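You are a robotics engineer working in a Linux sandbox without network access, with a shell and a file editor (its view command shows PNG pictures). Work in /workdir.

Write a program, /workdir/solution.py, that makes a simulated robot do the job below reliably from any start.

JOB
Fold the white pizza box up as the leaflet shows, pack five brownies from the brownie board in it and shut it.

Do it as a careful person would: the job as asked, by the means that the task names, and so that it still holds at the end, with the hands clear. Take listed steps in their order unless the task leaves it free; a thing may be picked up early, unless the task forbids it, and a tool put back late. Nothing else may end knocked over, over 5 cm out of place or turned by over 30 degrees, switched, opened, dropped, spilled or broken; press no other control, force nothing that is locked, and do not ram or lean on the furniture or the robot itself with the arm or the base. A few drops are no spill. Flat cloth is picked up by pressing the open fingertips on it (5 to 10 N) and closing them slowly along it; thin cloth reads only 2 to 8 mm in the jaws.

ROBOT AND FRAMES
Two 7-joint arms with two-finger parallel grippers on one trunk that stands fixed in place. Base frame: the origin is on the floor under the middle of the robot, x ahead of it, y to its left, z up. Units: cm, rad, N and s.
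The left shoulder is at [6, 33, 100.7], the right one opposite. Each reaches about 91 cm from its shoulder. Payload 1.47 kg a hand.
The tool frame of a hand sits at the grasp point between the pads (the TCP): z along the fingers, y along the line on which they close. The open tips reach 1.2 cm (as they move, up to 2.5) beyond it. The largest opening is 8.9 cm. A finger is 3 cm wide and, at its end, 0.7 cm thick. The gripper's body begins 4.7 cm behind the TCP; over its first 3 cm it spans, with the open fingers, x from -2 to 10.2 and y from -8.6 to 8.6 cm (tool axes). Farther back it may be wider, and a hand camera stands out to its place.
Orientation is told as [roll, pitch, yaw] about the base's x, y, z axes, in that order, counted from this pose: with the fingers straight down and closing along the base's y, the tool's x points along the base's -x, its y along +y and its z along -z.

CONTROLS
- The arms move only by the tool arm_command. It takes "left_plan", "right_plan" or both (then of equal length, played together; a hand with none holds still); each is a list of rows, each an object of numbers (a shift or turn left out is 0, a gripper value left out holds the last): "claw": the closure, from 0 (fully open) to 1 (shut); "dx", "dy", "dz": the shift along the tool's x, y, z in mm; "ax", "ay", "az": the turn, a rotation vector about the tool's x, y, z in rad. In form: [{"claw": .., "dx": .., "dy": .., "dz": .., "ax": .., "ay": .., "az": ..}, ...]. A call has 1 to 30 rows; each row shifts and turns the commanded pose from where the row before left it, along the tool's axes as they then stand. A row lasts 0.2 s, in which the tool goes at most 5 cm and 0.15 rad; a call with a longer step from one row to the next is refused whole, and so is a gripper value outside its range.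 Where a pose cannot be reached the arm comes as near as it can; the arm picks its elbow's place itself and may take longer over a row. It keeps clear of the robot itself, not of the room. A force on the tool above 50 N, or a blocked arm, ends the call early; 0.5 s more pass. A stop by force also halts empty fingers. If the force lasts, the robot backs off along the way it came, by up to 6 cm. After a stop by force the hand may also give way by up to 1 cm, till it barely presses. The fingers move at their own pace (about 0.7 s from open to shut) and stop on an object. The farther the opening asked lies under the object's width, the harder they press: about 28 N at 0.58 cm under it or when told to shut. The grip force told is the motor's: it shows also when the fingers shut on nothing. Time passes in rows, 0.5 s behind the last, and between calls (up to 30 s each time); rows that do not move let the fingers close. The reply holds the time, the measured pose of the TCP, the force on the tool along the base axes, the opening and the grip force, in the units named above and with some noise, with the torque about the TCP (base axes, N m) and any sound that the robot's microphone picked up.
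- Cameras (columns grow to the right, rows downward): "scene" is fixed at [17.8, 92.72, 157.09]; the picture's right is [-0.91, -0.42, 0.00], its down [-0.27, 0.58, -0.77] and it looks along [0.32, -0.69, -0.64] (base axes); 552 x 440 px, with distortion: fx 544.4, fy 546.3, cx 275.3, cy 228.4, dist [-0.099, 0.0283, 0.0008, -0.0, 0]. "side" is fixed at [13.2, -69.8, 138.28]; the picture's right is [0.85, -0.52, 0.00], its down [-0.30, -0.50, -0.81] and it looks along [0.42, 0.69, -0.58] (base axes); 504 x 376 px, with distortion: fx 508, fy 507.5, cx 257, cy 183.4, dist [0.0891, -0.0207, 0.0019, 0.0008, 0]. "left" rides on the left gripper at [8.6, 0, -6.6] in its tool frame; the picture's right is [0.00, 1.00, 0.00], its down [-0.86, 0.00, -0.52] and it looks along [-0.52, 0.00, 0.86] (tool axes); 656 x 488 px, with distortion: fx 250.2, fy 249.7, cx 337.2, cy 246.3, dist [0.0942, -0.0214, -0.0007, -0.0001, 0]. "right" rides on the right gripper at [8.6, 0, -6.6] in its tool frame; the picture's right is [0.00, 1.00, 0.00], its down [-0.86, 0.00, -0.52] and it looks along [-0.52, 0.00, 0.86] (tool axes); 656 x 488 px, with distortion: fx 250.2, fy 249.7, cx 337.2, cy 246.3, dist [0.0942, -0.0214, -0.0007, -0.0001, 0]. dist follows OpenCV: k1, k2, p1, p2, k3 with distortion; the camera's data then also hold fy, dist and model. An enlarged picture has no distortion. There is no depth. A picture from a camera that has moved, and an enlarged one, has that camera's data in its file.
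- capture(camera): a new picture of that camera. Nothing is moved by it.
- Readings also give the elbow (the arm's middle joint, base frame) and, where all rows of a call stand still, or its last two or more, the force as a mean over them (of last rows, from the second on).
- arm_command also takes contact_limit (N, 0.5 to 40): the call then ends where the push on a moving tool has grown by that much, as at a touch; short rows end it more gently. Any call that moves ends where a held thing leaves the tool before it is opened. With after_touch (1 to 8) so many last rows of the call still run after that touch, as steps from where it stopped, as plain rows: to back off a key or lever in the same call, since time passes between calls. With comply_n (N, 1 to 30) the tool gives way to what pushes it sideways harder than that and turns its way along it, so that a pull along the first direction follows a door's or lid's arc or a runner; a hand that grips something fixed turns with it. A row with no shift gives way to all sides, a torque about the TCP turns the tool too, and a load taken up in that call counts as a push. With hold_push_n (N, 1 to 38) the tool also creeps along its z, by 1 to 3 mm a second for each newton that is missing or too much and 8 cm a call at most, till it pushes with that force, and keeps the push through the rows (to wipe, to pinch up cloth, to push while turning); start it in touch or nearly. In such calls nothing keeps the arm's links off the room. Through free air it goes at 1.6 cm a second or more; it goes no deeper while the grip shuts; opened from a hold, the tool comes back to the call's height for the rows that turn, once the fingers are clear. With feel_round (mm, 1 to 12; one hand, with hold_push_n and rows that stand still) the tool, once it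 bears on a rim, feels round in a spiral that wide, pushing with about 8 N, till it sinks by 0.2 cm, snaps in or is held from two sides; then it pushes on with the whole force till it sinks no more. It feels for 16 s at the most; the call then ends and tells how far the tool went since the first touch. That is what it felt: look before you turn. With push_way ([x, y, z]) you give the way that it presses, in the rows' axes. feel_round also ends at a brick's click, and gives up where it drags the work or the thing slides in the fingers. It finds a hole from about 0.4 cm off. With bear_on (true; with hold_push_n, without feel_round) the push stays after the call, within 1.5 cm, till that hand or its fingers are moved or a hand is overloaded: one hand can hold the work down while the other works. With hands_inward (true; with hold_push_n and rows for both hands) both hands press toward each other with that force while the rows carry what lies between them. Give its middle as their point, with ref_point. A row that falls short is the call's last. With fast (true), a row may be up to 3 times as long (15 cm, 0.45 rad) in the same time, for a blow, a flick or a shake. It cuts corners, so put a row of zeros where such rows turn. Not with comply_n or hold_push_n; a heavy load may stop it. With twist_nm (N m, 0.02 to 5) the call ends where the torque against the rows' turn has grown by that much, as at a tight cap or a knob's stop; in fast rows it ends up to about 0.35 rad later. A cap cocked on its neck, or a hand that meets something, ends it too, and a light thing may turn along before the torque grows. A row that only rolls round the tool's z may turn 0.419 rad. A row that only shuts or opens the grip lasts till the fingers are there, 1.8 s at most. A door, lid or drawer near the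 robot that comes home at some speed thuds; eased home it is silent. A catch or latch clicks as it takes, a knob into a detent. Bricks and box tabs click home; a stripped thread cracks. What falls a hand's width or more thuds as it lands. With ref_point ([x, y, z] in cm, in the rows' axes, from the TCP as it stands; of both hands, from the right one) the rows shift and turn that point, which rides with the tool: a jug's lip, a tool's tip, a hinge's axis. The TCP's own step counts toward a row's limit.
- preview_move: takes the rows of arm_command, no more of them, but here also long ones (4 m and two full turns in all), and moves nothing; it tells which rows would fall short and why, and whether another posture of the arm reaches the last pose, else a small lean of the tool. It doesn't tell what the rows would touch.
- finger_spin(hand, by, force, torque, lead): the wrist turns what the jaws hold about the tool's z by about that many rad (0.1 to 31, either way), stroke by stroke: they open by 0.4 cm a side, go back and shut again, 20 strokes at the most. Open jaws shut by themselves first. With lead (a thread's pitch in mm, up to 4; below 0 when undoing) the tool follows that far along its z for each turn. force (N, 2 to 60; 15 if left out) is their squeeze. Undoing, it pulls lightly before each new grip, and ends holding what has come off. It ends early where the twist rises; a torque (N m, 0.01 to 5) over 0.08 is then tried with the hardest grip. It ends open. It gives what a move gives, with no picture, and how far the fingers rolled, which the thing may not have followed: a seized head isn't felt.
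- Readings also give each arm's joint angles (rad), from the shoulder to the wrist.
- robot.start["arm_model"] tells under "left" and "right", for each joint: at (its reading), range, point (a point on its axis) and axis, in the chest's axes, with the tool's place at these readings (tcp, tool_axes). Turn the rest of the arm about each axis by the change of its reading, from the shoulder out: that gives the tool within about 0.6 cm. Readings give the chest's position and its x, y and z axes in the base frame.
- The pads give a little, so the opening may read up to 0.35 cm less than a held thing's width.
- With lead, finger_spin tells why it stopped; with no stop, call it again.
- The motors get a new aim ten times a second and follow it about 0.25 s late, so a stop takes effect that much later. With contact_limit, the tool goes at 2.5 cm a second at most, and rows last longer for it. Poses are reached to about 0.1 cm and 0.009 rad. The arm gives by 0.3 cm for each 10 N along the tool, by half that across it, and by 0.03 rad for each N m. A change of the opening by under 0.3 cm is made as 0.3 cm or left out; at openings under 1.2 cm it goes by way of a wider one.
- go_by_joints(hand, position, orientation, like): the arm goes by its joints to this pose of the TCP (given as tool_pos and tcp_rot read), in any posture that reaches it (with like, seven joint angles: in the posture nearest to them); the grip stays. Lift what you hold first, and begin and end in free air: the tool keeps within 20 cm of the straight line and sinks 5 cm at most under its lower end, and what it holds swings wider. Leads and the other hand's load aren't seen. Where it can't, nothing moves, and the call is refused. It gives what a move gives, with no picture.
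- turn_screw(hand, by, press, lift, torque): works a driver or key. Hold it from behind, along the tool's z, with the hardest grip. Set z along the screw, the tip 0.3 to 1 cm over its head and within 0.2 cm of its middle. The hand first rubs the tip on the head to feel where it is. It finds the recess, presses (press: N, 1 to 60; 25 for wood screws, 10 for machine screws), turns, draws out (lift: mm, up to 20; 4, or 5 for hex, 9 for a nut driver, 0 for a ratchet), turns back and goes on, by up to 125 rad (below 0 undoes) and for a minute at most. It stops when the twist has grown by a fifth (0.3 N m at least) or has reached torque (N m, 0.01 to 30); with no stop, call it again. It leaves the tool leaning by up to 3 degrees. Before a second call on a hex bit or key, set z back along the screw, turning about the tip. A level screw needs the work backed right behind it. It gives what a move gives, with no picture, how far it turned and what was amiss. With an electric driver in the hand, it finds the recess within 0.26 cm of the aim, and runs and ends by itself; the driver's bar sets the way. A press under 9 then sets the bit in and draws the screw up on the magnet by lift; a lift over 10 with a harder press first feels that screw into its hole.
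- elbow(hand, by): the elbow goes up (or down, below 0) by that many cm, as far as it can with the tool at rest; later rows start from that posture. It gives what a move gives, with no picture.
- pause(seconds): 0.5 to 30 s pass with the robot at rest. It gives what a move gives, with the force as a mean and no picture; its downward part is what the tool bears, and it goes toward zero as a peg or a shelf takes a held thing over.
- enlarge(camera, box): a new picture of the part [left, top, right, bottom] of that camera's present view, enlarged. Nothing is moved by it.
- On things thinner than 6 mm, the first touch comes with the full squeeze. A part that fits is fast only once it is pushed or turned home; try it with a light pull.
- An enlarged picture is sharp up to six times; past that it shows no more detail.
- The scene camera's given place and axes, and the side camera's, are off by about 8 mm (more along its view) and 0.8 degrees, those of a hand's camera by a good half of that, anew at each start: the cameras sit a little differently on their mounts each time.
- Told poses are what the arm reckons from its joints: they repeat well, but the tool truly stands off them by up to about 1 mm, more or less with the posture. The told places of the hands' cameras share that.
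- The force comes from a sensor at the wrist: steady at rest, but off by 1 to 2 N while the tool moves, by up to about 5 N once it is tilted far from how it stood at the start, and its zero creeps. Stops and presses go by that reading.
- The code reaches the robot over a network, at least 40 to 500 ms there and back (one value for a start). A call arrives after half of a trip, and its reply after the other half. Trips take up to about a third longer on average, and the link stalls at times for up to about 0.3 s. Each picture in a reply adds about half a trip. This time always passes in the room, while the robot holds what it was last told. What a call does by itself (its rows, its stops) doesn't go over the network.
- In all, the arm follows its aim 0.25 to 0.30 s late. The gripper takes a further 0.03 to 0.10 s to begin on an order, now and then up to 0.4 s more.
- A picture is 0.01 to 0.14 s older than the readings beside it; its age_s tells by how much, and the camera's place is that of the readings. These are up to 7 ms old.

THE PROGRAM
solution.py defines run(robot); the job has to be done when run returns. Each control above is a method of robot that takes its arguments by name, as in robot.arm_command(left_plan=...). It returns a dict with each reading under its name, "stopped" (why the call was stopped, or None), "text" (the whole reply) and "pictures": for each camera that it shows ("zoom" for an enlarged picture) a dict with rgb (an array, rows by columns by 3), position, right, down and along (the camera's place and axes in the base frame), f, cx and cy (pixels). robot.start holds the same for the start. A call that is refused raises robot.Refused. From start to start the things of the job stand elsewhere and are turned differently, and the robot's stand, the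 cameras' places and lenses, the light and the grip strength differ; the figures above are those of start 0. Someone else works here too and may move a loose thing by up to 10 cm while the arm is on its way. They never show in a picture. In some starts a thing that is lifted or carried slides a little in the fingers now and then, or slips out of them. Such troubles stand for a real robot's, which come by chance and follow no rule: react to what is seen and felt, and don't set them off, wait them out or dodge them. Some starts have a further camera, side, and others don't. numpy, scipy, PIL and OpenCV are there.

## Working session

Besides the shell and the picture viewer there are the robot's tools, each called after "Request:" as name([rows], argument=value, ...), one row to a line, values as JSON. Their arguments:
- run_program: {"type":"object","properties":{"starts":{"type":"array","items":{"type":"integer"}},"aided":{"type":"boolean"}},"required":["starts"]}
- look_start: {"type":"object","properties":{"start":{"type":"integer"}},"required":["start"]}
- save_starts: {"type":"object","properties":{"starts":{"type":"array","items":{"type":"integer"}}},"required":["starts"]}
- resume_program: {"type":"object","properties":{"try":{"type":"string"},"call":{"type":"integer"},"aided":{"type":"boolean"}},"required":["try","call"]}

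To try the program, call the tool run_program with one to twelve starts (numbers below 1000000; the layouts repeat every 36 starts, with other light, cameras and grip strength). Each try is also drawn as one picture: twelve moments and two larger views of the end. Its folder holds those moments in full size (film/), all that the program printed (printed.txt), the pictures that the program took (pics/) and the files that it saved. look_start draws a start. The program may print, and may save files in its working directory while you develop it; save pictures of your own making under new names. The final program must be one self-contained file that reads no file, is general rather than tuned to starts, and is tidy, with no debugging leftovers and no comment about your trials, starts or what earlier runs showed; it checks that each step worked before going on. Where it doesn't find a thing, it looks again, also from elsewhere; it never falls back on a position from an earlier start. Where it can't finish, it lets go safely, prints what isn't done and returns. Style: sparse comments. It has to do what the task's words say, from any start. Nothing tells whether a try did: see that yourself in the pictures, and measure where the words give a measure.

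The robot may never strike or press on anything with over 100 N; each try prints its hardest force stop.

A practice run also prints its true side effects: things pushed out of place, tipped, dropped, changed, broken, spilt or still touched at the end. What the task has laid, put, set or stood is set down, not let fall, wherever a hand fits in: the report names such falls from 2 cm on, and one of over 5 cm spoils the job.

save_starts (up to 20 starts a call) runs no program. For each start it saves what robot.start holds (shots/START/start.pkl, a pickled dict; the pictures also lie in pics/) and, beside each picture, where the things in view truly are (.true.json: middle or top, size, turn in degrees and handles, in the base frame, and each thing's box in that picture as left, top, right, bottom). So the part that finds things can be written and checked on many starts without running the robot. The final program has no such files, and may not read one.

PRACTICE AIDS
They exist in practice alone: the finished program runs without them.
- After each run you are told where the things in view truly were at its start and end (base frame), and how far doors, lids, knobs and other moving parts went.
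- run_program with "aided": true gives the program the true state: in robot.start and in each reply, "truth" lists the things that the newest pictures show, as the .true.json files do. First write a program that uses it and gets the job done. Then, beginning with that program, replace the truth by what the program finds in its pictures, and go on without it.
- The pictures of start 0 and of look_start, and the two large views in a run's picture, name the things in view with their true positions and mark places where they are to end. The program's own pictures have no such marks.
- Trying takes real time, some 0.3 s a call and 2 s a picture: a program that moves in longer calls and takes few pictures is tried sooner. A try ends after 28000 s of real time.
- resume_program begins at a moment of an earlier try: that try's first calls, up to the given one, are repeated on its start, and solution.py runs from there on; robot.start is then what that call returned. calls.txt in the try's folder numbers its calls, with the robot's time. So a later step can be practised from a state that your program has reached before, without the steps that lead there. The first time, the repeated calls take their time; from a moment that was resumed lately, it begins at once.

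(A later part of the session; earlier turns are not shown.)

Request:
run_program(starts=[138,142,144,146], aided=true)

```text
start 138: the program ran to its end; ended at 246 s after 136 calls; force stops 2, the hardest at 50 N; side effects: none; picture: runs/105_start138/film.png
truly, at the start (base frame, cm): white pizza box middle [51.7, 8.1, 74.2], turned -2.0 degrees; brownie middle [56.8, -20.8, 75.9], turned -113.0 degrees; white pizza box inside top [51.7, 8.2, 74.3], turned -2.0 degrees; brownie middle [48.7, -18.0, 75.9], turned -111.0 degrees; brownie middle [54.3, -27.8, 75.9], turned -106.0 degrees; brownie middle [63.6, -27.1, 75.9], turned -109.0 degrees; brownie middle [46.3, -25.0, 75.9], turned -104.0 degrees; white pizza box left side middle [40.0, 8.5, 74.2], turned to -0.0 degrees (shut 90.0, open 0.0); brownie board middle [55.6, -24.3, 74.5], turned -109.0 degrees; white pizza box left back ear middle [40.4, 20.6, 74.2], turned to -0.0 degrees (shut 90.0, open 0.0); white pizza box back wall middle [52.1, 20.3, 74.2], turned to -0.1 degrees (shut 90.0, open 0.0); white pizza box left front ear middle [39.6, -3.8, 74.2], turned to 0.0 degrees (shut 90.0, open 0.0); white pizza box front wall middle [51.3, -4.1, 74.2], turned to 0.0 degrees (shut 90.0, open 0.0); white pizza box wall top middle [51.2, -7.0, 74.2], turned to 0.0 degrees (shut 90.0, open 0.0); white pizza box right side middle [63.5, 7.7, 74.2], turned to -0.0 degrees (shut 90.0, open 0.0); white pizza box inner wall middle [51.2, -9.9, 74.1], turned to 0.0 degrees (shut 90.0, open 0.0)
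truly, at the end (base frame, cm): white pizza box middle [51.7, 8.0, 74.2], turned -2.0 degrees; brownie middle [57.0, -20.4, 75.9], turned -113.0 degrees; white pizza box inside top [51.7, 8.1, 74.3], turned -2.0 degrees; brownie middle [48.9, -17.9, 75.9], turned -112.0 degrees; brownie middle [54.6, -27.4, 75.9], turned -107.0 degrees; brownie middle [63.8, -26.7, 75.9], turned -109.0 degrees; brownie middle [46.5, -24.6, 75.9], turned -104.0 degrees; white pizza box inner wall middle [51.1, -10.0, 74.2], turned to -0.1 degrees (shut 90.0, open 0.0); white pizza box left front ear middle [44.8, -1.4, 77.1], turned to 84.5 degrees (shut 90.0, open 0.0); white pizza box left back ear middle [42.4, 20.5, 76.6], turned to -3.3 degrees (shut 90.0, open 0.0); white pizza box wall top middle [51.2, -7.1, 74.2], turned to 0.4 degrees (shut 90.0, open 0.0); white pizza box right front ear middle [58.1, -1.8, 77.2], turned to 86.2 degrees (shut 90.0, open 0.0); white pizza box front wall middle [51.3, -4.3, 74.1], turned to 0.0 degrees (shut 90.0, open 0.0); white pizza box back wall middle [52.1, 20.2, 74.2], turned to -0.0 degrees (shut 90.0, open 0.0); white pizza box right back ear middle [61.8, 19.8, 76.7], turned to -0.7 degrees (shut 90.0, open 0.0); white pizza box lid middle [52.5, 31.9, 74.1], turned to 0.0 degrees (shut 90.0, open 0.0)
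truly, parts that move: white pizza box left side turns from 90 (shut) to 0 (open) degrees: -0 at the start, -0 to 142 on the way, 81.6 at the end; white pizza box left back ear turns from 90 (shut) to 0 (open) degrees: -0 at the start, -16.1 to -0 on the way, -3.3 at the end; white pizza box back wall turns from 90 (shut) to 0 (open) degrees: -0.1 at the start, -0.2 to 0 on the way, -0 at the end; white pizza box left front ear turns from 90 (shut) to 0 (open) degrees: 0 at the start, -16.2 to 147 on the way, 84.5 at the end; white pizza box front wall turns from 90 (shut) to 0 (open) degrees: 0 at the start, 0 to 0.1 on the way, 0 at the end; white pizza box wall top turns from 90 (shut) to 0 (open) degrees: 0 at the start, 0 to 0.4 on the way, 0.4 at the end; white pizza box right side turns from 90 (shut) to 0 (open) degrees: -0 at the start, -0 to 138.6 on the way, 79.7 at the end; white pizza box inner wall turns from 90 (shut) to 0 (open) degrees: 0 at the start, -0.1 to 0 on the way, -0.1 at the end
raise the edge of the front: stopped in row 5 (right hand): the force on the tool passed its limit at 50 N (the readings are from after the stop)
raise the edge of the front: the edge of the inner wall was not felt
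raise the edge of the front: stopped in row 5 (right hand): the force on the tool passed its limit at 50 N (the readings are from after the stop)
raise the edge of the front: the edge of the inner wall was not felt
Stopped: could not raise the edge of the front. Not done: edge of the front up, front wall up and locked, make room for the lid, back ears in, flap up, near wing up, far wing up, back wall up, pack five brownies, shut the lid

start 142: the program ran to its end; ended at 289 s after 158 calls; force stops 0; side effects: none; picture: runs/105_start142/film.png
truly, at the start (base frame, cm): white pizza box middle [62.3, 1.8, 74.2], turned 10.0 degrees; brownie middle [63.8, -35.6, 75.9], turned 86.0 degrees; white pizza box inside top [62.2, 1.9, 74.3], turned 10.0 degrees; brownie middle [72.3, -35.7, 75.9], turned 87.0 degrees; brownie middle [72.4, -28.3, 75.9], turned 95.0 degrees; brownie middle [55.4, -31.8, 75.9], turned 89.0 degrees; brownie middle [63.9, -28.2, 75.9], turned 92.0 degrees; white pizza box left side middle [50.7, -0.3, 74.2], turned to -0.0 degrees (shut 90.0, open 0.0); white pizza box left back ear middle [48.6, 11.7, 74.2], turned to -0.0 degrees (shut 90.0, open 0.0); white pizza box left front ear middle [52.9, -12.4, 74.2], turned to 0.0 degrees (shut 90.0, open 0.0); white pizza box left lid wing middle [47.5, 23.8, 74.1], turned to 0.0 degrees (shut 90.0, open 0.0); white pizza box back wall middle [60.1, 13.8, 74.2], turned to -0.1 degrees (shut 90.0, open 0.0); brownie board middle [63.9, -31.9, 74.5], turned 89.0 degrees; white pizza box front wall middle [64.4, -10.3, 74.2], turned to 0.0 degrees (shut 90.0, open 0.0); white pizza box lid middle [58.1, 25.3, 74.1], turned to 0.1 degrees (shut 90.0, open 0.0); white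 pizza box wall top middle [64.9, -13.1, 74.2], turned to 0.0 degrees (shut 90.0, open 0.0)
truly, at the end (base frame, cm): white pizza box middle [54.8, 9.1, 74.2], turned 1.0 degrees; brownie middle [63.8, -35.6, 75.9], turned 86.0 degrees; white pizza box inside top [54.8, 9.3, 74.3], turned 1.0 degrees; brownie middle [72.3, -35.7, 75.9], turned 87.0 degrees; brownie middle [72.4, -28.3, 75.9], turned 95.0 degrees; brownie middle [55.4, -31.8, 75.9], turned 89.0 degrees; brownie middle [63.9, -28.2, 75.9], turned 92.0 degrees; white pizza box wall top middle [54.9, -0.2, 79.3], turned to 81.9 degrees (shut 90.0, open 0.0); white pizza box front wall middle [54.9, -0.6, 76.7], turned to 89.5 degrees (shut 90.0, open 0.0); white pizza box right front ear middle [61.1, -0.2, 76.7], turned to 89.6 degrees (shut 90.0, open 0.0); white pizza box inner wall middle [54.9, 0.2, 76.8], turned to 97.2 degrees (shut 90.0, open 0.0); white pizza box right back ear middle [63.9, 21.4, 76.7], turned to -0.8 degrees (shut 90.0, open 0.0); white pizza box left front ear middle [48.6, -0.3, 76.8], turned to 89.6 degrees (shut 90.0, open 0.0); white pizza box back wall middle [54.7, 21.3, 74.2], turned to -0.0 degrees (shut 90.0, open 0.0); white pizza box lid middle [54.6, 33.0, 74.1], turned to 0.0 degrees (shut 90.0, open 0.0); white pizza box left back ear middle [45.5, 21.2, 76.7], turned to -0.4 degrees (shut 90.0, open 0.0)
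truly, parts that move: white pizza box left side turns from 90 (shut) to 0 (open) degrees: -0 at the start, -0 to 141.3 on the way, 88.8 at the end; white pizza box left back ear turns from 90 (shut) to 0 (open) degrees: -0 at the start, -14 to -0 on the way, -0.4 at the end; white pizza box left front ear turns from 90 (shut) to 0 (open) degrees: 0 at the start, -14 to 147.5 on the way, 89.6 at the end; white pizza box left lid wing turns from 90 (shut) to 0 (open) degrees: 0 at the start, 0 to 0.1 on the way, 0.1 at the end; white pizza box back wall turns from 90 (shut) to 0 (open) degrees: -0.1 at the start, -0.3 to 0.3 on the way, -0 at the end; white pizza box front wall turns from 90 (shut) to 0 (open) degrees: 0 at the start, 0 to 90.6 on the way, 89.5 at the end; white pizza box lid turns from 90 (shut) to 0 (open) degrees: 0.1 at the start, -0.1 to 0.1 on the way, 0 at the end; white pizza box wall top turns from 90 (shut) to 0 (open) degrees: 0 at the start, 0 to 96.6 on the way, 81.9 at the end
Stopped: could not lock the front wall. Not done: front wall up and locked, make room for the lid, back ears in, flap up, near wing up, far wing up, back wall up, pack five brownies, shut the lid

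start 144: the program ran to its end; ended at 345 s after 183 calls; force stops 0; side effects: none; picture: runs/105_start144/film.png
truly, at the start (base frame, cm): white pizza box middle [52.9, -4.7, 74.2], turned -4.0 degrees; brownie middle [63.2, -29.9, 76.1], turned 69.0 degrees; white pizza box inside top [53.0, -4.6, 74.3], turned -4.0 degrees; brownie middle [52.3, -32.7, 76.1], turned 60.0 degrees; brownie middle [46.3, -25.8, 76.2], turned 64.0 degrees; brownie middle [59.9, -36.5, 76.0], turned 62.0 degrees; brownie middle [55.5, -26.2, 76.2], turned 67.0 degrees; white pizza box left back ear middle [42.2, 8.2, 74.1], turned to 0.0 degrees (shut 90.0, open 0.0); white pizza box back wall middle [53.8, 7.4, 74.1], turned to 0.0 degrees (shut 90.0, open 0.0); white pizza box left side middle [41.3, -3.9, 74.2], turned to -0.0 degrees (shut 90.0, open 0.0); white pizza box left lid wing middle [44.0, 20.2, 74.1], turned to 0.0 degrees (shut 90.0, open 0.0); white pizza box lid middle [54.7, 19.1, 74.1], turned to 0.0 degrees (shut 90.0, open 0.0); brownie board middle [53.9, -29.4, 74.7], turned 64.0 degrees; white pizza box right back ear middle [65.5, 6.5, 74.1], turned to 0.0 degrees (shut 90.0, open 0.0); white pizza box right side middle [64.6, -5.6, 74.2], turned to 0.0 degrees (shut 90.0, open 0.0); white pizza box left front ear middle [40.4, -16.1, 74.2], turned to -0.0 degrees (shut 90.0, open 0.0)
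truly, at the end (base frame, cm): white pizza box middle [45.7, 9.9, 74.2], turned 1.0 degrees; brownie middle [63.0, -29.4, 75.9], turned 68.0 degrees; white pizza box inside top [45.7, 10.1, 74.3], turned 1.0 degrees; brownie middle [52.2, -32.0, 75.9], turned 59.0 degrees; brownie middle [46.3, -24.9, 75.9], turned 63.0 degrees; brownie middle [59.8, -35.9, 75.9], turned 59.0 degrees; brownie middle [55.5, -25.6, 75.9], turned 66.0 degrees; white pizza box wall top middle [45.8, 0.6, 79.3], turned to 80.8 degrees (shut 90.0, open 0.0); white pizza box front wall middle [45.8, 0.3, 76.7], turned to 89.5 degrees (shut 90.0, open 0.0); white pizza box inner wall middle [45.8, 1.0, 76.8], turned to 98.3 degrees (shut 90.0, open 0.0); white pizza box right front ear middle [52.1, 0.7, 76.7], turned to 89.6 degrees (shut 90.0, open 0.0); white pizza box right back ear middle [54.7, 22.3, 76.7], turned to -0.6 degrees (shut 90.0, open 0.0); white pizza box left front ear middle [39.6, 0.5, 76.8], turned to 89.6 degrees (shut 90.0, open 0.0); white pizza box back wall middle [45.5, 22.2, 74.2], turned to -0.0 degrees (shut 90.0, open 0.0); white pizza box lid middle [45.3, 33.9, 74.1], turned to 0.0 degrees (shut 90.0, open 0.0); white pizza box left back ear middle [36.3, 22.0, 76.7], turned to -0.4 degrees (shut 90.0, open 0.0)
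truly, parts that move: white pizza box left back ear turns from 90 (shut) to 0 (open) degrees: 0 at the start, -12.8 to 0 on the way, -0.4 at the end; white pizza box back wall turns from 90 (shut) to 0 (open) degrees: 0 at the start, -0.3 to 0 on the way, -0 at the end; white pizza box left side turns from 90 (shut) to 0 (open) degrees: -0 at the start, -0 to 140.7 on the way, 88.8 at the end; white pizza box left lid wing turns from 90 (shut) to 0 (open) degrees: 0 at the start, 0 to 0.2 on the way, 0.2 at the end; white pizza box lid turns from 90 (shut) to 0 (open) degrees: 0 at the start, 0 to 0.1 on the way, 0 at the end; white pizza box right back ear turns from 90 (shut) to 0 (open) degrees: 0 at the start, -10.6 to 0 on the way, -0.6 at the end; white pizza box right side turns from 90 (shut) to 0 (open) degrees: 0 at the start, 0 to 139.7 on the way, 89.5 at the end; white pizza box left front ear turns from 90 (shut) to 0 (open) degrees: -0 at the start, -12.8 to 149.5 on the way, 89.6 at the end

start 146: the program ran to its end; ended at 324 s after 175 calls; force stops 0; side effects: none; picture: runs/105_start146/film.png
truly, at the start (base frame, cm): white pizza box middle [59.1, -8.1, 74.2], turned -6.0 degrees; brownie middle [77.0, -35.7, 76.1], turned 65.0 degrees; white pizza box inside top [59.2, -7.9, 74.3], turned -6.0 degrees; brownie middle [69.7, -31.4, 76.1], turned 62.0 degrees; brownie middle [65.9, -37.7, 76.1], turned 56.0 degrees; brownie middle [60.5, -30.3, 76.2], turned 59.0 degrees; brownie middle [73.2, -42.1, 76.0], turned 57.0 degrees; white pizza box left back ear middle [48.7, 5.2, 74.2], turned to -0.0 degrees (shut 90.0, open 0.0); white pizza box left side middle [47.5, -7.0, 74.2], turned to -0.0 degrees (shut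 90.0, open 0.0); white pizza box back wall middle [60.3, 4.1, 74.2], turned to 0.0 degrees (shut 90.0, open 0.0); white pizza box left lid wing middle [50.8, 17.1, 74.2], turned to -0.0 degrees (shut 90.0, open 0.0); white pizza box inner wall middle [57.4, -26.0, 74.2], turned to -0.0 degrees (shut 90.0, open 0.0); white pizza box left front ear middle [46.3, -19.2, 74.2], turned to -0.0 degrees (shut 90.0, open 0.0); white pizza box wall top middle [57.7, -23.1, 74.2], turned to -0.0 degrees (shut 90.0, open 0.0); white pizza box lid middle [61.5, 15.7, 74.2], turned to 0.0 degrees (shut 90.0, open 0.0); brownie board middle [67.8, -34.5, 74.7], turned 59.0 degrees
truly, at the end (base frame, cm): white pizza box middle [54.6, 9.4, 74.2], turned -4.0 degrees; brownie middle [76.9, -35.4, 75.9], turned 65.0 degrees; white pizza box inside top [54.6, 9.5, 74.3], turned -4.0 degrees; brownie middle [69.5, -31.1, 75.9], turned 62.0 degrees; brownie middle [68.7, -37.5, 75.9], turned 56.0 degrees; brownie middle [60.3, -29.9, 75.9], turned 59.0 degrees; brownie middle [73.0, -41.7, 75.9], turned 57.0 degrees; white pizza box wall top middle [54.0, 0.0, 79.3], turned to 81.1 degrees (shut 90.0, open 0.0); white pizza box front wall middle [54.0, -0.3, 76.7], turned to 89.5 degrees (shut 90.0, open 0.0); white pizza box inner wall middle [54.0, 0.4, 76.8], turned to 98.0 degrees (shut 90.0, open 0.0); white pizza box right front ear middle [60.2, -0.3, 76.7], turned to 89.6 degrees (shut 90.0, open 0.0); white pizza box right back ear middle [64.5, 20.9, 76.7], turned to -0.6 degrees (shut 90.0, open 0.0); white pizza box left front ear middle [47.7, 0.5, 76.8], turned to 89.6 degrees (shut 90.0, open 0.0); white pizza box back wall middle [55.4, 21.6, 74.2], turned to -0.0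 degrees (shut 90.0, open 0.0); white pizza box lid middle [56.1, 33.3, 74.1], turned to 0.0 degrees (shut 90.0, open 0.0); white pizza box left back ear middle [46.1, 22.1, 76.7], turned to -0.5 degrees (shut 90.0, open 0.0)
truly, parts that move: white pizza box left back ear turns from 90 (shut) to 0 (open) degrees: -0 at the start, -13.7 to 0.1 on the way, -0.5 at the end; white pizza box left side turns from 90 (shut) to 0 (open) degrees: -0 at the start, -0 to 141.1 on the way, 88.8 at the end; white pizza box back wall turns from 90 (shut) to 0 (open) degrees: 0 at the start, -0.9 to 0.1 on the way, -0 at the end; white pizza box left lid wing turns from 90 (shut) to 0 (open) degrees: -0 at the start, -0 to 0.2 on the way, 0.1 at the end; white pizza box inner wall turns from 90 (shut) to 0 (open) degrees: -0 at the start, -0.3 to 107.5 on the way, 98 at the end; white pizza box left front ear turns from 90 (shut) to 0 (open) degrees: -0 at the start, -13.8 to 148.9 on the way, 89.6 at the end; white pizza box wall top turns from 90 (shut) to 0 (open) degrees: -0 at the start, -0 to 97.4 on the way, 81.1 at the end; white pizza box lid turns from 90 (shut) to 0 (open) degrees: 0 at the start, 0 to 0.2 on the way, 0 at the end
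move the box to a free place: there is no room for the fingers on the board
```

```bash
cd /workdir && cp final_099.bak solution.py; for s in 144 146; do echo "## $s"; ./T 105 $s 1 140 | grep -v "BROWN" | cut -c1-120; done; echo "## 142"; ./T 105 142 7 200 | grep -E "LOOK|click|PRINT"; echo "## 138"; ./T 105 138 1 140;  ./T 105 138 6 140 | head -12
```

```text
## 144
== 1 lay it out call 15 robot 28s real 38s
  COVERED 0.583
[16] 31 r(7.78 -22.73 20.06) F(-0 -0 0) w0.00   Er[15,-32,129,0.2,0.1,-0.1]
[18] 33 r(-2.67 -23.52 20.00) F(-0 -0 0) w0.00  
[20] 38 r(2.39 -26.31 2.92) F(0 -0 0) w8.88  
[22] 42 r(2.49 -26.25 0.02) F(-0 -0 0) w8.88  stopped in row 12 (right hand): the force on the tool changed by as much a
[23] 43 r(2.51 -26.24 0.01) F(-1 -0 3) w8.88  
[24] 45 bear_on give 0.36 l(2.95 17.02 17.37) F(0 -0 0) w0.00 r(2.52 -26.23 -0.01) F(-1 0 5) w8.88
[25] 48 l(0.01 7.95 1.19) F(-0 -0 0) w0.00 |r F(-1 0 5)   El[24,25,123,0.4,0.6,0.2]
[26] 50 l(-0.24 8.03 0.20) F(-5 2 33) w0.00 |r F(-1 0 6)  
   BOX MOVED [52.9, -4.7, 74.1] -4.0 -> [51.2, -0.4, 74.2] -1.0
[27] 56 l(-10.90 23.62 0.24) F(9 -17 35) w0.00 |r F(-0 1 5)   El[16,30,129,0.2,0.2,0.2]
[28] 57 ease_off l(-0.80 9.80 0.23) F(7 -15 36) w0.00 r(11.39 -41.01 4.46) F(0 0 -0) w8.88
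[29] 59 l(-0.80 9.82 9.96) F(0 -0 0) w0.00 r(11.38 -40.99 10.02) F(0 0 -0) w8.88   El[8,32,130,0.2,-0.1,0.2]
[30] 61 l(2.99 17.05 16.90) F(0 -0 -0) w0.00 r(2.97 -15.07 16.95) F(0 -0 -0) w0.00   Er[14,-28,129,0.4,0.1,0.2]
  LOOK True 191/211 1.7s at [51.    0.01 73.98] -1.2 true ([51.0, -0.1, 74.2], -1.0) 
  COVERED 0.62
[33] 65 r(8.67 -27.80 19.96) F(0 -0 -0) w0.00  
[35] 67 r(-1.80 -28.03 19.93) F(0 0 -0) w0.00  
[37] 72 r(3.01 -30.72 2.94) F(0 -0 0) w8.88   Er[19,-32,127,0.1,0.3,-0.0]
[39] 76 r(3.04 -30.66 -0.06) F(-0 -0 0) w8.88  stopped in row 13 (right hand): the force on the tool changed by as much 
[40] 77 r(2.99 -30.62 -0.10) F(-1 -1 4) w8.91  
[41] 80 bear_on give 0.36 l(-4.08 26.91 16.90) F(-0 -0 0) w0.00 r(2.97 -30.62 -0.11) F(0 -1 6) w8.91
[42] 82 l(-0.03 7.86 1.05) F(-0 -0 -0) w0.00 |r F(-1 0 6)   El[22,27,125,0.3,0.4,0.2]
[43] 84 l(-0.35 8.05 0.20) F(-6 1 33) w0.00 |r F(0 1 5)  
   BOX MOVED [51.0, 0.0, 74.1] -1.0 -> [49.3, 4.0, 74.2] 2.0
[44] 89 l(-7.43 18.93 0.21) F(8 -14 32) w0.00 |r F(-0 0 5)   El[16,30,129,0.1,0.2,0.2]
[45] 90 ease_off l(-0.57 9.16 0.19) F(7 -13 32) w0.00 r(11.19 -40.55 4.44) F(0 0 -0) w8.88
[46] 92 l(-0.60 9.21 9.90) F(0 -0 0) w0.00 r(11.17 -40.52 9.97) F(0 0 -0) w8.88   El[9,32,130,0.1,-0.1,0.2]
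[47] 94 l(3.00 17.16 16.87) F(0 0 0) w0.00 r(2.97 -14.98 17.00) F(0 0 -0) w0.00   Er[14,-28,129,0.4,0.1,0.2]
  LOOK True 208/223 1.6s at [49.16  4.29 73.98] 2.1 true ([49.2, 4.2, 74.2], 2.0) 
  COVERED 0.177
[50] 99 r(8.76 -32.49 20.03) F(0 0 -0) w0.00  
[52] 102 r(-1.68 -32.22 19.93) F(0 0 -0) w0.00  
[54] 107 r(3.05 -34.85 2.90) F(0 0 -0) w8.88   Er[19,-32,127,0.1,0.3,-0.0]
[56] 111 r(3.08 -34.85 -0.09) F(0 -1 1) w8.88 g0.5  stopped in row 12 (right hand): the force on the tool changed by as 
[57] 112 r(3.08 -34.87 -0.12) F(-1 -1 4) w8.88 g0.6  
[58] 114 bear_on give 0.36 l(-0.85 22.87 16.84) F(-0 -0 0) w0.00 r(3.08 -34.86 -0.13) F(-1 -0 6) w8.88
[59] 116 l(0.07 7.97 1.01) F(0 0 0) w0.00 |r F(-1 -0 6)   El[20,29,127,0.2,0.3,0.2]
[60] 118 l(-0.21 8.17 0.21) F(-3 2 32) w0.00 |r F(0 -0 5)  
   BOX MOVED [49.2, 4.2, 74.1] 2.0 -> [46.2, 8.6, 74.1] 2.0
[61] 121 l(-4.46 14.32 0.21) F(6 -12 30) w0.00 |r F(-1 -1 6)  
[62] 123 ease_off l(-0.33 8.46 0.21) F(6 -11 31) w0.00 r(11.29 -40.28 4.25) F(-0 -0 0) w8.88
[63] 124 l(-0.46 8.51 9.95) F(-0 0 -0) w0.00 r(11.36 -40.26 10.06) F(0 0 0) w8.88   El[9,31,130,0.1,-0.1,0.3]
[64] 126 l(2.88 17.09 16.87) F(0 0 -0) w0.00 r(3.06 -14.97 17.04) F(0 -0 0) w0.00   Er[14,-28,129,0.4,0.1,0.2]
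  LOOK True 251/267 0.2s at [45.92  8.94 73.98] 2.5 true ([46.0, 8.9, 74.2], 3.0) 
  COVERED 0.0
[67] 130 l(-2.09 31.00 0.86) F(-0 0 -0) w0.00 r(-1.99 -9.08 1.11) F(0 0 0) w0.00   Er[20,-24,125,0.5,0.4,0.2]
[68] 131 l(-2.16 30.98 0.20) F(-3 2 16) w0.00 r(-2.20 -9.15 0.24) F(-2 -3 16) w0.00   El[14,34,129,-0.1,0.1,-0.1]
[69] 132 l(-2.04 32.01 0.23) F(-0 -6 16) w0.00 r(-3.85 -7.95 0.24) F(4 -5 14) w0.00  
[70] 134 l(-2.00 30.87 9.98) F(0 0 -0) w0.00 r(-2.12 -9.08 10.05) F(0 -0 0) w0.00   El[6,33,130,-0.2,-0.2,-0.1]
[71] 136 l(2.94 17.06 17.05) F(0 -0 0) w0.00 r(3.03 -15.01 17.07) F(0 0 0) w0.00   Er[14,-28,129,0.4,0.1,0.2]
  LOOK True 236/252 0.3s at [44.81  9.84 73.98] 0.4 true ([44.9, 9.7, 74.2], 0.0) 
## 146
== 1 lay it out call 15 robot 24s real 35s
  COVERED 0.394
[16] 27 r(8.20 -19.12 19.94) F(-0 -1 -0) w0.00   Er[16,-32,129,0.1,0.2,-0.0]
[18] 30 r(-2.78 -20.30 19.98) F(-0 -0 0) w0.00  
[20] 35 r(10.78 -27.00 2.88) F(-0 -0 -0) w8.88   Er[28,-34,120,-0.1,0.7,0.0]
PRINT move the box to a free place: there is no room for the fingers on the board
[22] 38 l(2.86 16.95 17.13) F(-0 -0 0) w0.00 r(10.80 -27.00 2.91) F(-0 -0 0) w8.88  
[23] 39 l(2.79 16.87 17.63) F(0 -0 0) w0.00 r(10.75 -26.97 13.97) F(-0 0 -0) w8.88  
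[24] 41 l(2.88 16.95 17.05) F(0 -0 0) w0.00 r(2.97 -14.94 17.04) F(-0 0 0) w0.00   Er[20,-30,127,0.2,0.3,-0.0]
  LOOK True 234/259 0.2s at [59.1  -8.05 74.01] -5.5 true ([59.1, -8.1, 74.2], -6.0) 
  COVERED 0.394
[27] 43 r(8.32 -19.18 20.09) F(-0 -0 0) w0.00  
[29] 45 r(-2.72 -20.23 20.04) F(0 0 -0) w0.00  
[31] 51 r(12.13 -24.39 2.89) F(-0 0 0) w8.84   Er[29,-34,119,-0.1,0.7,0.1]
[33] 54 r(12.18 -24.40 0.00) F(-0 -0 1) w8.88  stopped in row 12 (right hand): the force on the tool changed by as much 
[34] 55 r(12.14 -24.38 -0.04) F(0 -0 2) w8.92 g0.8  
[35] 58 bear_on give 0.43 l(2.91 16.93 17.07) F(0 -0 0) w0.00 r(12.08 -24.35 -0.05) F(-0 0 5) w8.92
[36] 60 l(-0.23 7.97 1.15) F(-0 -0 0) w0.00 |r F(1 -0 4)   El[28,23,118,0.4,0.8,0.2]
[37] 62 l(-0.36 8.09 0.18) F(-9 4 33) w0.00 |r F(1 0 5)  
   BOX MOVED [59.1, -8.1, 74.1] -6.0 -> [56.9, -2.3, 74.2] -7.0
[38] 68 l(-8.80 27.56 0.16) F(6 -14 34) w0.00 |r F(-1 0 5)   El[22,31,126,0.1,0.4,0.2]
[39] 70 ease_off l(-0.50 10.24 0.15) F(4 -14 35) w0.00 r(17.30 -43.45 4.58) F(0 0 -0) w8.84
[40] 72 l(-0.37 10.24 10.00) F(0 0 -1) w0.00 r(17.35 -43.45 9.94) F(0 0 -0) w8.84   El[16,31,129,0.1,0.2,0.2]
[41] 74 l(3.13 17.07 17.01) F(0 0 -0) w0.00 r(3.05 -14.88 16.93) F(0 0 0) w0.00   Er[20,-25,126,0.5,0.4,0.0]
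  LOOK True 219/237 1.6s at [56.78 -2.07 74.01] -6.7 true ([56.8, -2.1, 74.2], -7.0) 
  COVERED 0.357
[44] 78 r(11.67 -24.63 19.87) F(-0 0 -1) w0.00   Er[16,-32,129,0.2,0.2,-0.1]
[46] 80 r(0.72 -25.94 19.97) F(0 0 0) w0.00  
[48] 86 r(15.52 -29.40 2.83) F(0 0 -0) w8.84   Er[29,-33,119,0.0,0.7,-0.0]
[50] 90 r(15.54 -29.52 -0.06) F(-0 -0 1) w8.88  stopped in row 12 (right hand): the force on the tool changed by as much
[51] 91 r(15.50 -29.53 -0.10) F(1 1 3) w8.88 g1.2  
[52] 93 bear_on give 0.43 l(-3.52 28.89 17.01) F(0 0 -0) w0.00 r(15.49 -29.53 -0.10) F(0 1 5) w8.92
[53] 95 l(0.10 7.92 1.18) F(0 0 -0) w0.00 |r F(-0 1 5)   El[26,26,121,0.3,0.6,0.2]
[54] 98 l(-0.29 8.12 0.16) F(-5 1 31) w0.00 |r F(1 1 4)  
   BOX MOVED [56.8, -2.1, 74.1] -7.0 -> [54.0, 9.2, 74.1] -3.0
[55] 102 l(-6.19 20.82 0.18) F(5 -13 32) w0.00 |r F(0 1 5)   El[22,30,126,0.1,0.4,0.2]
[56] 104 ease_off l(-0.46 9.38 0.19) F(3 -13 33) w0.00 r(17.21 -43.30 4.46) F(-0 -0 0) w8.84
[57] 106 l(-0.42 9.50 9.92) F(-0 0 -0) w0.00 r(17.17 -43.24 9.91) F(0 -0 0) w8.84   El[17,31,128,0.1,0.2,0.2]
[58] 108 l(3.00 17.15 16.86) F(-0 -0 -0) w0.00 r(3.07 -14.92 16.91) F(-0 -0 0) w0.00   Er[20,-25,126,0.6,0.4,-0.1]
  LOOK True 252/267 0.2s at [53.82  9.56 74.01] -3.4 true ([53.9, 9.5, 74.1], -3.0) 
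## 142
[128] 238 l(-6.89 -9.30 5.29) F(-1 2 30) w0.00 iw=100 wt=80  heard: click, click
  LOOK True 229/271 0.9s at [55.    9.61 74.1 ] 1.0 true ([55.0, 9.7, 74.2], 1.0) ffe=89 fs=90 fw=81!90 iw=99 nfe=90 ns=90 wt=83
  LOOK True 231/276 0.9s at [54.82  9.27 74.1 ] 0.8 true ([54.8, 9.4, 74.2], 1.0) ffe=89 fs=90 fw=81!90 iw=100 nfe=90 ns=90 wt=84
  LOOK True 233/276 0.9s at [54.81  9.05 74.1 ] 0.7 true ([54.8, 9.1, 74.2], 1.0) ffe=90 fs=90 fw=81!90 iw=100 nfe=90 ns=90 wt=85
PRINT Stopped: could not lock the front wall. Not done: front wall up and locked, make room for the lid, back ears in, flap up, near wing up, far wing up, back wall up, pack five brownies, shut the li
## 138
== 1 lay it out call 16 robot 33s real 39s
== 6 edge of the front up call 80 robot 157s real 232s
[81] 160 l(0.05 -6.07 12.09) F(-1 0 -0) w0.00 r(0.01 -22.90 12.04) F(-0 0 0) w0.00   El[20,34,127,-0.3,0.3,0.8]
[82] 162 l(0.00 -12.63 1.49) F(-1 1 0) w0.00   El[28,33,120,-0.2,0.7,0.8]
[83] 164 l(0.01 -12.61 0.33) F(-1 5 20) w0.00  
[84] 166 bear_on give 2.34 l(0.01 -12.62 0.30) F(-0 8 32) w0.00 r(-0.03 -22.82 12.08) F(-0 0 0) w0.00
[85] 168 r(-0.18 -22.65 0.96) F(-1 -1 3) w0.00  stopped in row 5 (right hand): the force on the tool passed its limit at 50 N (the reading E
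PRINT raise the edge of the front: stopped in row 5 (right hand): the force on the tool passed its limit at 50 N (the readings are from afte
[86] 169 ease_off l(2.26 -12.42 5.25) F(0 -0 -0) w0.00 r(-0.18 -22.65 0.96) F(-1 -0 3) w0.00
[87] 170 l(2.25 -12.43 5.23) F(0 -0 -0) w0.00 r(-0.14 -22.59 1.23) F(-0 0 0) w0.00  
[88] 172 l(2.30 -12.37 13.92) F(0 -0 -0) w0.00 r(-0.17 -22.58 14.21) F(-0 -0 0) w0.00   El[24,34,124,-0.3,0.5,0.9] Er[14,-29,129,0.6,0.1,-0.
[89] 174 l(-2.78 15.85 16.98) F(-1 0 0) w0.00 r(0.01 -18.13 17.37) F(-0 0 0) w0.00   El[10,31,130,-0.6,-0.1,0.8]
[90] 177 straighten left[ 0.1 -0.1  0.1  2.2  0.   1.  -2.6] l(-2.75 15.89 17.00) F(-1 -0 0) w0.00 r(0.00 -18.12 17.35) F(-0 0 0) w0.00
```

```bash
cd /workdir && ls && wc -l src/*.py && cat M S T sub.py
```

```text
B
L
M
S
T
__pycache__
cam.py
e.py
e_close.py
e_keep.py
final_099.bak
final_104.bak
fitk.py
lib.py
load.py
mock.py
ops.py
p.py
pics
runs
shots
show.py
solution.py
src
start0
sub.py
t1.py
t_cake.py
t_find.py
t_fol.py
t_fol2.py
t_fp.py
t_fp2.py
t_hue.py
t_level.py
t_pk.py
t_res.py
t_tab.py
top.py
tr.py
v
  211 src/arms.py
   78 src/cake.py
  116 src/dbg.py
  259 src/eyes.py
  172 src/geo.py
  877 src/job.py
   56 src/table.py
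 1769 total
#!/usr/bin/env python3
# ./M [final] [cheat=0/1/2] [last=N] [from=RUN:STEP]   builds solution.py
import sys,pickle,glob,os,time,zlib,base64
os.chdir('/workdir'); o=dict(a.split('=') for a in sys.argv[1:] if '=' in a)
src=''.join(open(f'src/{x}.py').read() for x in ('geo','eyes','table','cake','arms','job'))
if 'final' not in sys.argv:
    res=None
    if 'from' in o:
        r,i=o['from'].split(':'); d=glob.glob(f'runs/{r}*')[0]; f=open(d+'/state.pkl','rb')
        while True:
            st=pickle.load(f)
            if st['index']==int(i): break
        res=base64.b64encode(zlib.compress(pickle.dumps(st))); print('resume',os.path.basename(d),'call',st['n'])
    src+=f"\nRESUME={res!r}\nCHEAT={o.get('cheat',0)}\nLAST={o.get('last',99)}\n"+open('src/dbg.py').read()
    if os.path.exists('src/patch.py'): src+=open('src/patch.py').read()
compile(src,'s','exec'); open('solution.py','w').write(src); print(time.ctime())
#!/bin/bash
# ./S [run] [pattern]: summary of a run's logs
cd /workdir; r=${1:-$(ls runs | tail -1 | cut -c1-3)}
for d in runs/$r*; do echo "#### $d"; grep -E "${2:-^== end|LOOK|PRINT|MOVED|CHEAT|Error|BROWN}" $d/log.txt | cut -c1-${3:-210}; done
#!/bin/bash
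# ./T run start step: the log of one step
awk -v s="$3" '/^== /{p=($2==s)} p' /workdir/runs/$1_start$2/log.txt | cut -c1-${4:-190}
def sub(f,a,b,n=1):
    f='/workdir/src/'+f+'.py'; s=open(f).read(); assert s.count(a)>=1,(f,a); open(f,'w').write(s.replace(a,b) if n==0 else s.replace(a,b,n))
def cut(f,start,end,new):
    f='/workdir/src/'+f+'.py'; s=open(f).read(); i=s.index(start); j=s.index(end,i) if end else len(s); open(f,'w').write(s[:i]+new+s[j:])
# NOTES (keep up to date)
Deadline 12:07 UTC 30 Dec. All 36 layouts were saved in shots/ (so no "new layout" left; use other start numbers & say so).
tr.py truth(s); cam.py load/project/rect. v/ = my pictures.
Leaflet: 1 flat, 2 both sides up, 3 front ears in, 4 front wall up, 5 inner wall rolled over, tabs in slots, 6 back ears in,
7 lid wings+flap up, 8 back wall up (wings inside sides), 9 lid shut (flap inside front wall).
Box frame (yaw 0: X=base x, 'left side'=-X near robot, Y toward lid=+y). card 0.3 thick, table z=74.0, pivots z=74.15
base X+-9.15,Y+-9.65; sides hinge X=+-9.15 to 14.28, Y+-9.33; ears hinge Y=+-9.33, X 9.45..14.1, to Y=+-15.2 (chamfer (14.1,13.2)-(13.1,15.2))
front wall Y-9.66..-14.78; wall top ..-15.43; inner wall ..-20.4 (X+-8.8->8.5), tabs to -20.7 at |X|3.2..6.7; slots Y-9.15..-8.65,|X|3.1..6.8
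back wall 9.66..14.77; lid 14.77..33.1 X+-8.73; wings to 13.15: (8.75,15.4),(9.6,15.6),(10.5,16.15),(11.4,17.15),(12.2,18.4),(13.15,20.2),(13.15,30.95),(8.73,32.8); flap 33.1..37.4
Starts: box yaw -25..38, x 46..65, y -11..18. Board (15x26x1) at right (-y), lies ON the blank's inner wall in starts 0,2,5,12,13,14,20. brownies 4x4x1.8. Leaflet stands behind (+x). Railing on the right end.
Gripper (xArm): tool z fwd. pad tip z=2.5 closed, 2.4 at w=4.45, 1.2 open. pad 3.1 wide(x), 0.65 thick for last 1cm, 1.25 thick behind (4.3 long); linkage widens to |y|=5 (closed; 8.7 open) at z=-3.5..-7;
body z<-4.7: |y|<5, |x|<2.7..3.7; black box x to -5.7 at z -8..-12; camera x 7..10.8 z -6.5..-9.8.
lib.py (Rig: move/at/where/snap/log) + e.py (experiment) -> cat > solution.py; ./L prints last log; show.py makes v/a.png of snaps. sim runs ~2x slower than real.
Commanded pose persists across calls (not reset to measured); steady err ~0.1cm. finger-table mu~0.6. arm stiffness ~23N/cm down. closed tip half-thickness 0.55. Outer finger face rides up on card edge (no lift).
Joint 7 limit: yaw (rz(yaw)@R0) must be in ~[30,330] right, ~[-40,300] left (unwrapped, positive!); yaw180: camera to +x; yaw 90: camera to -y; yaw 270: camera to +y.
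```

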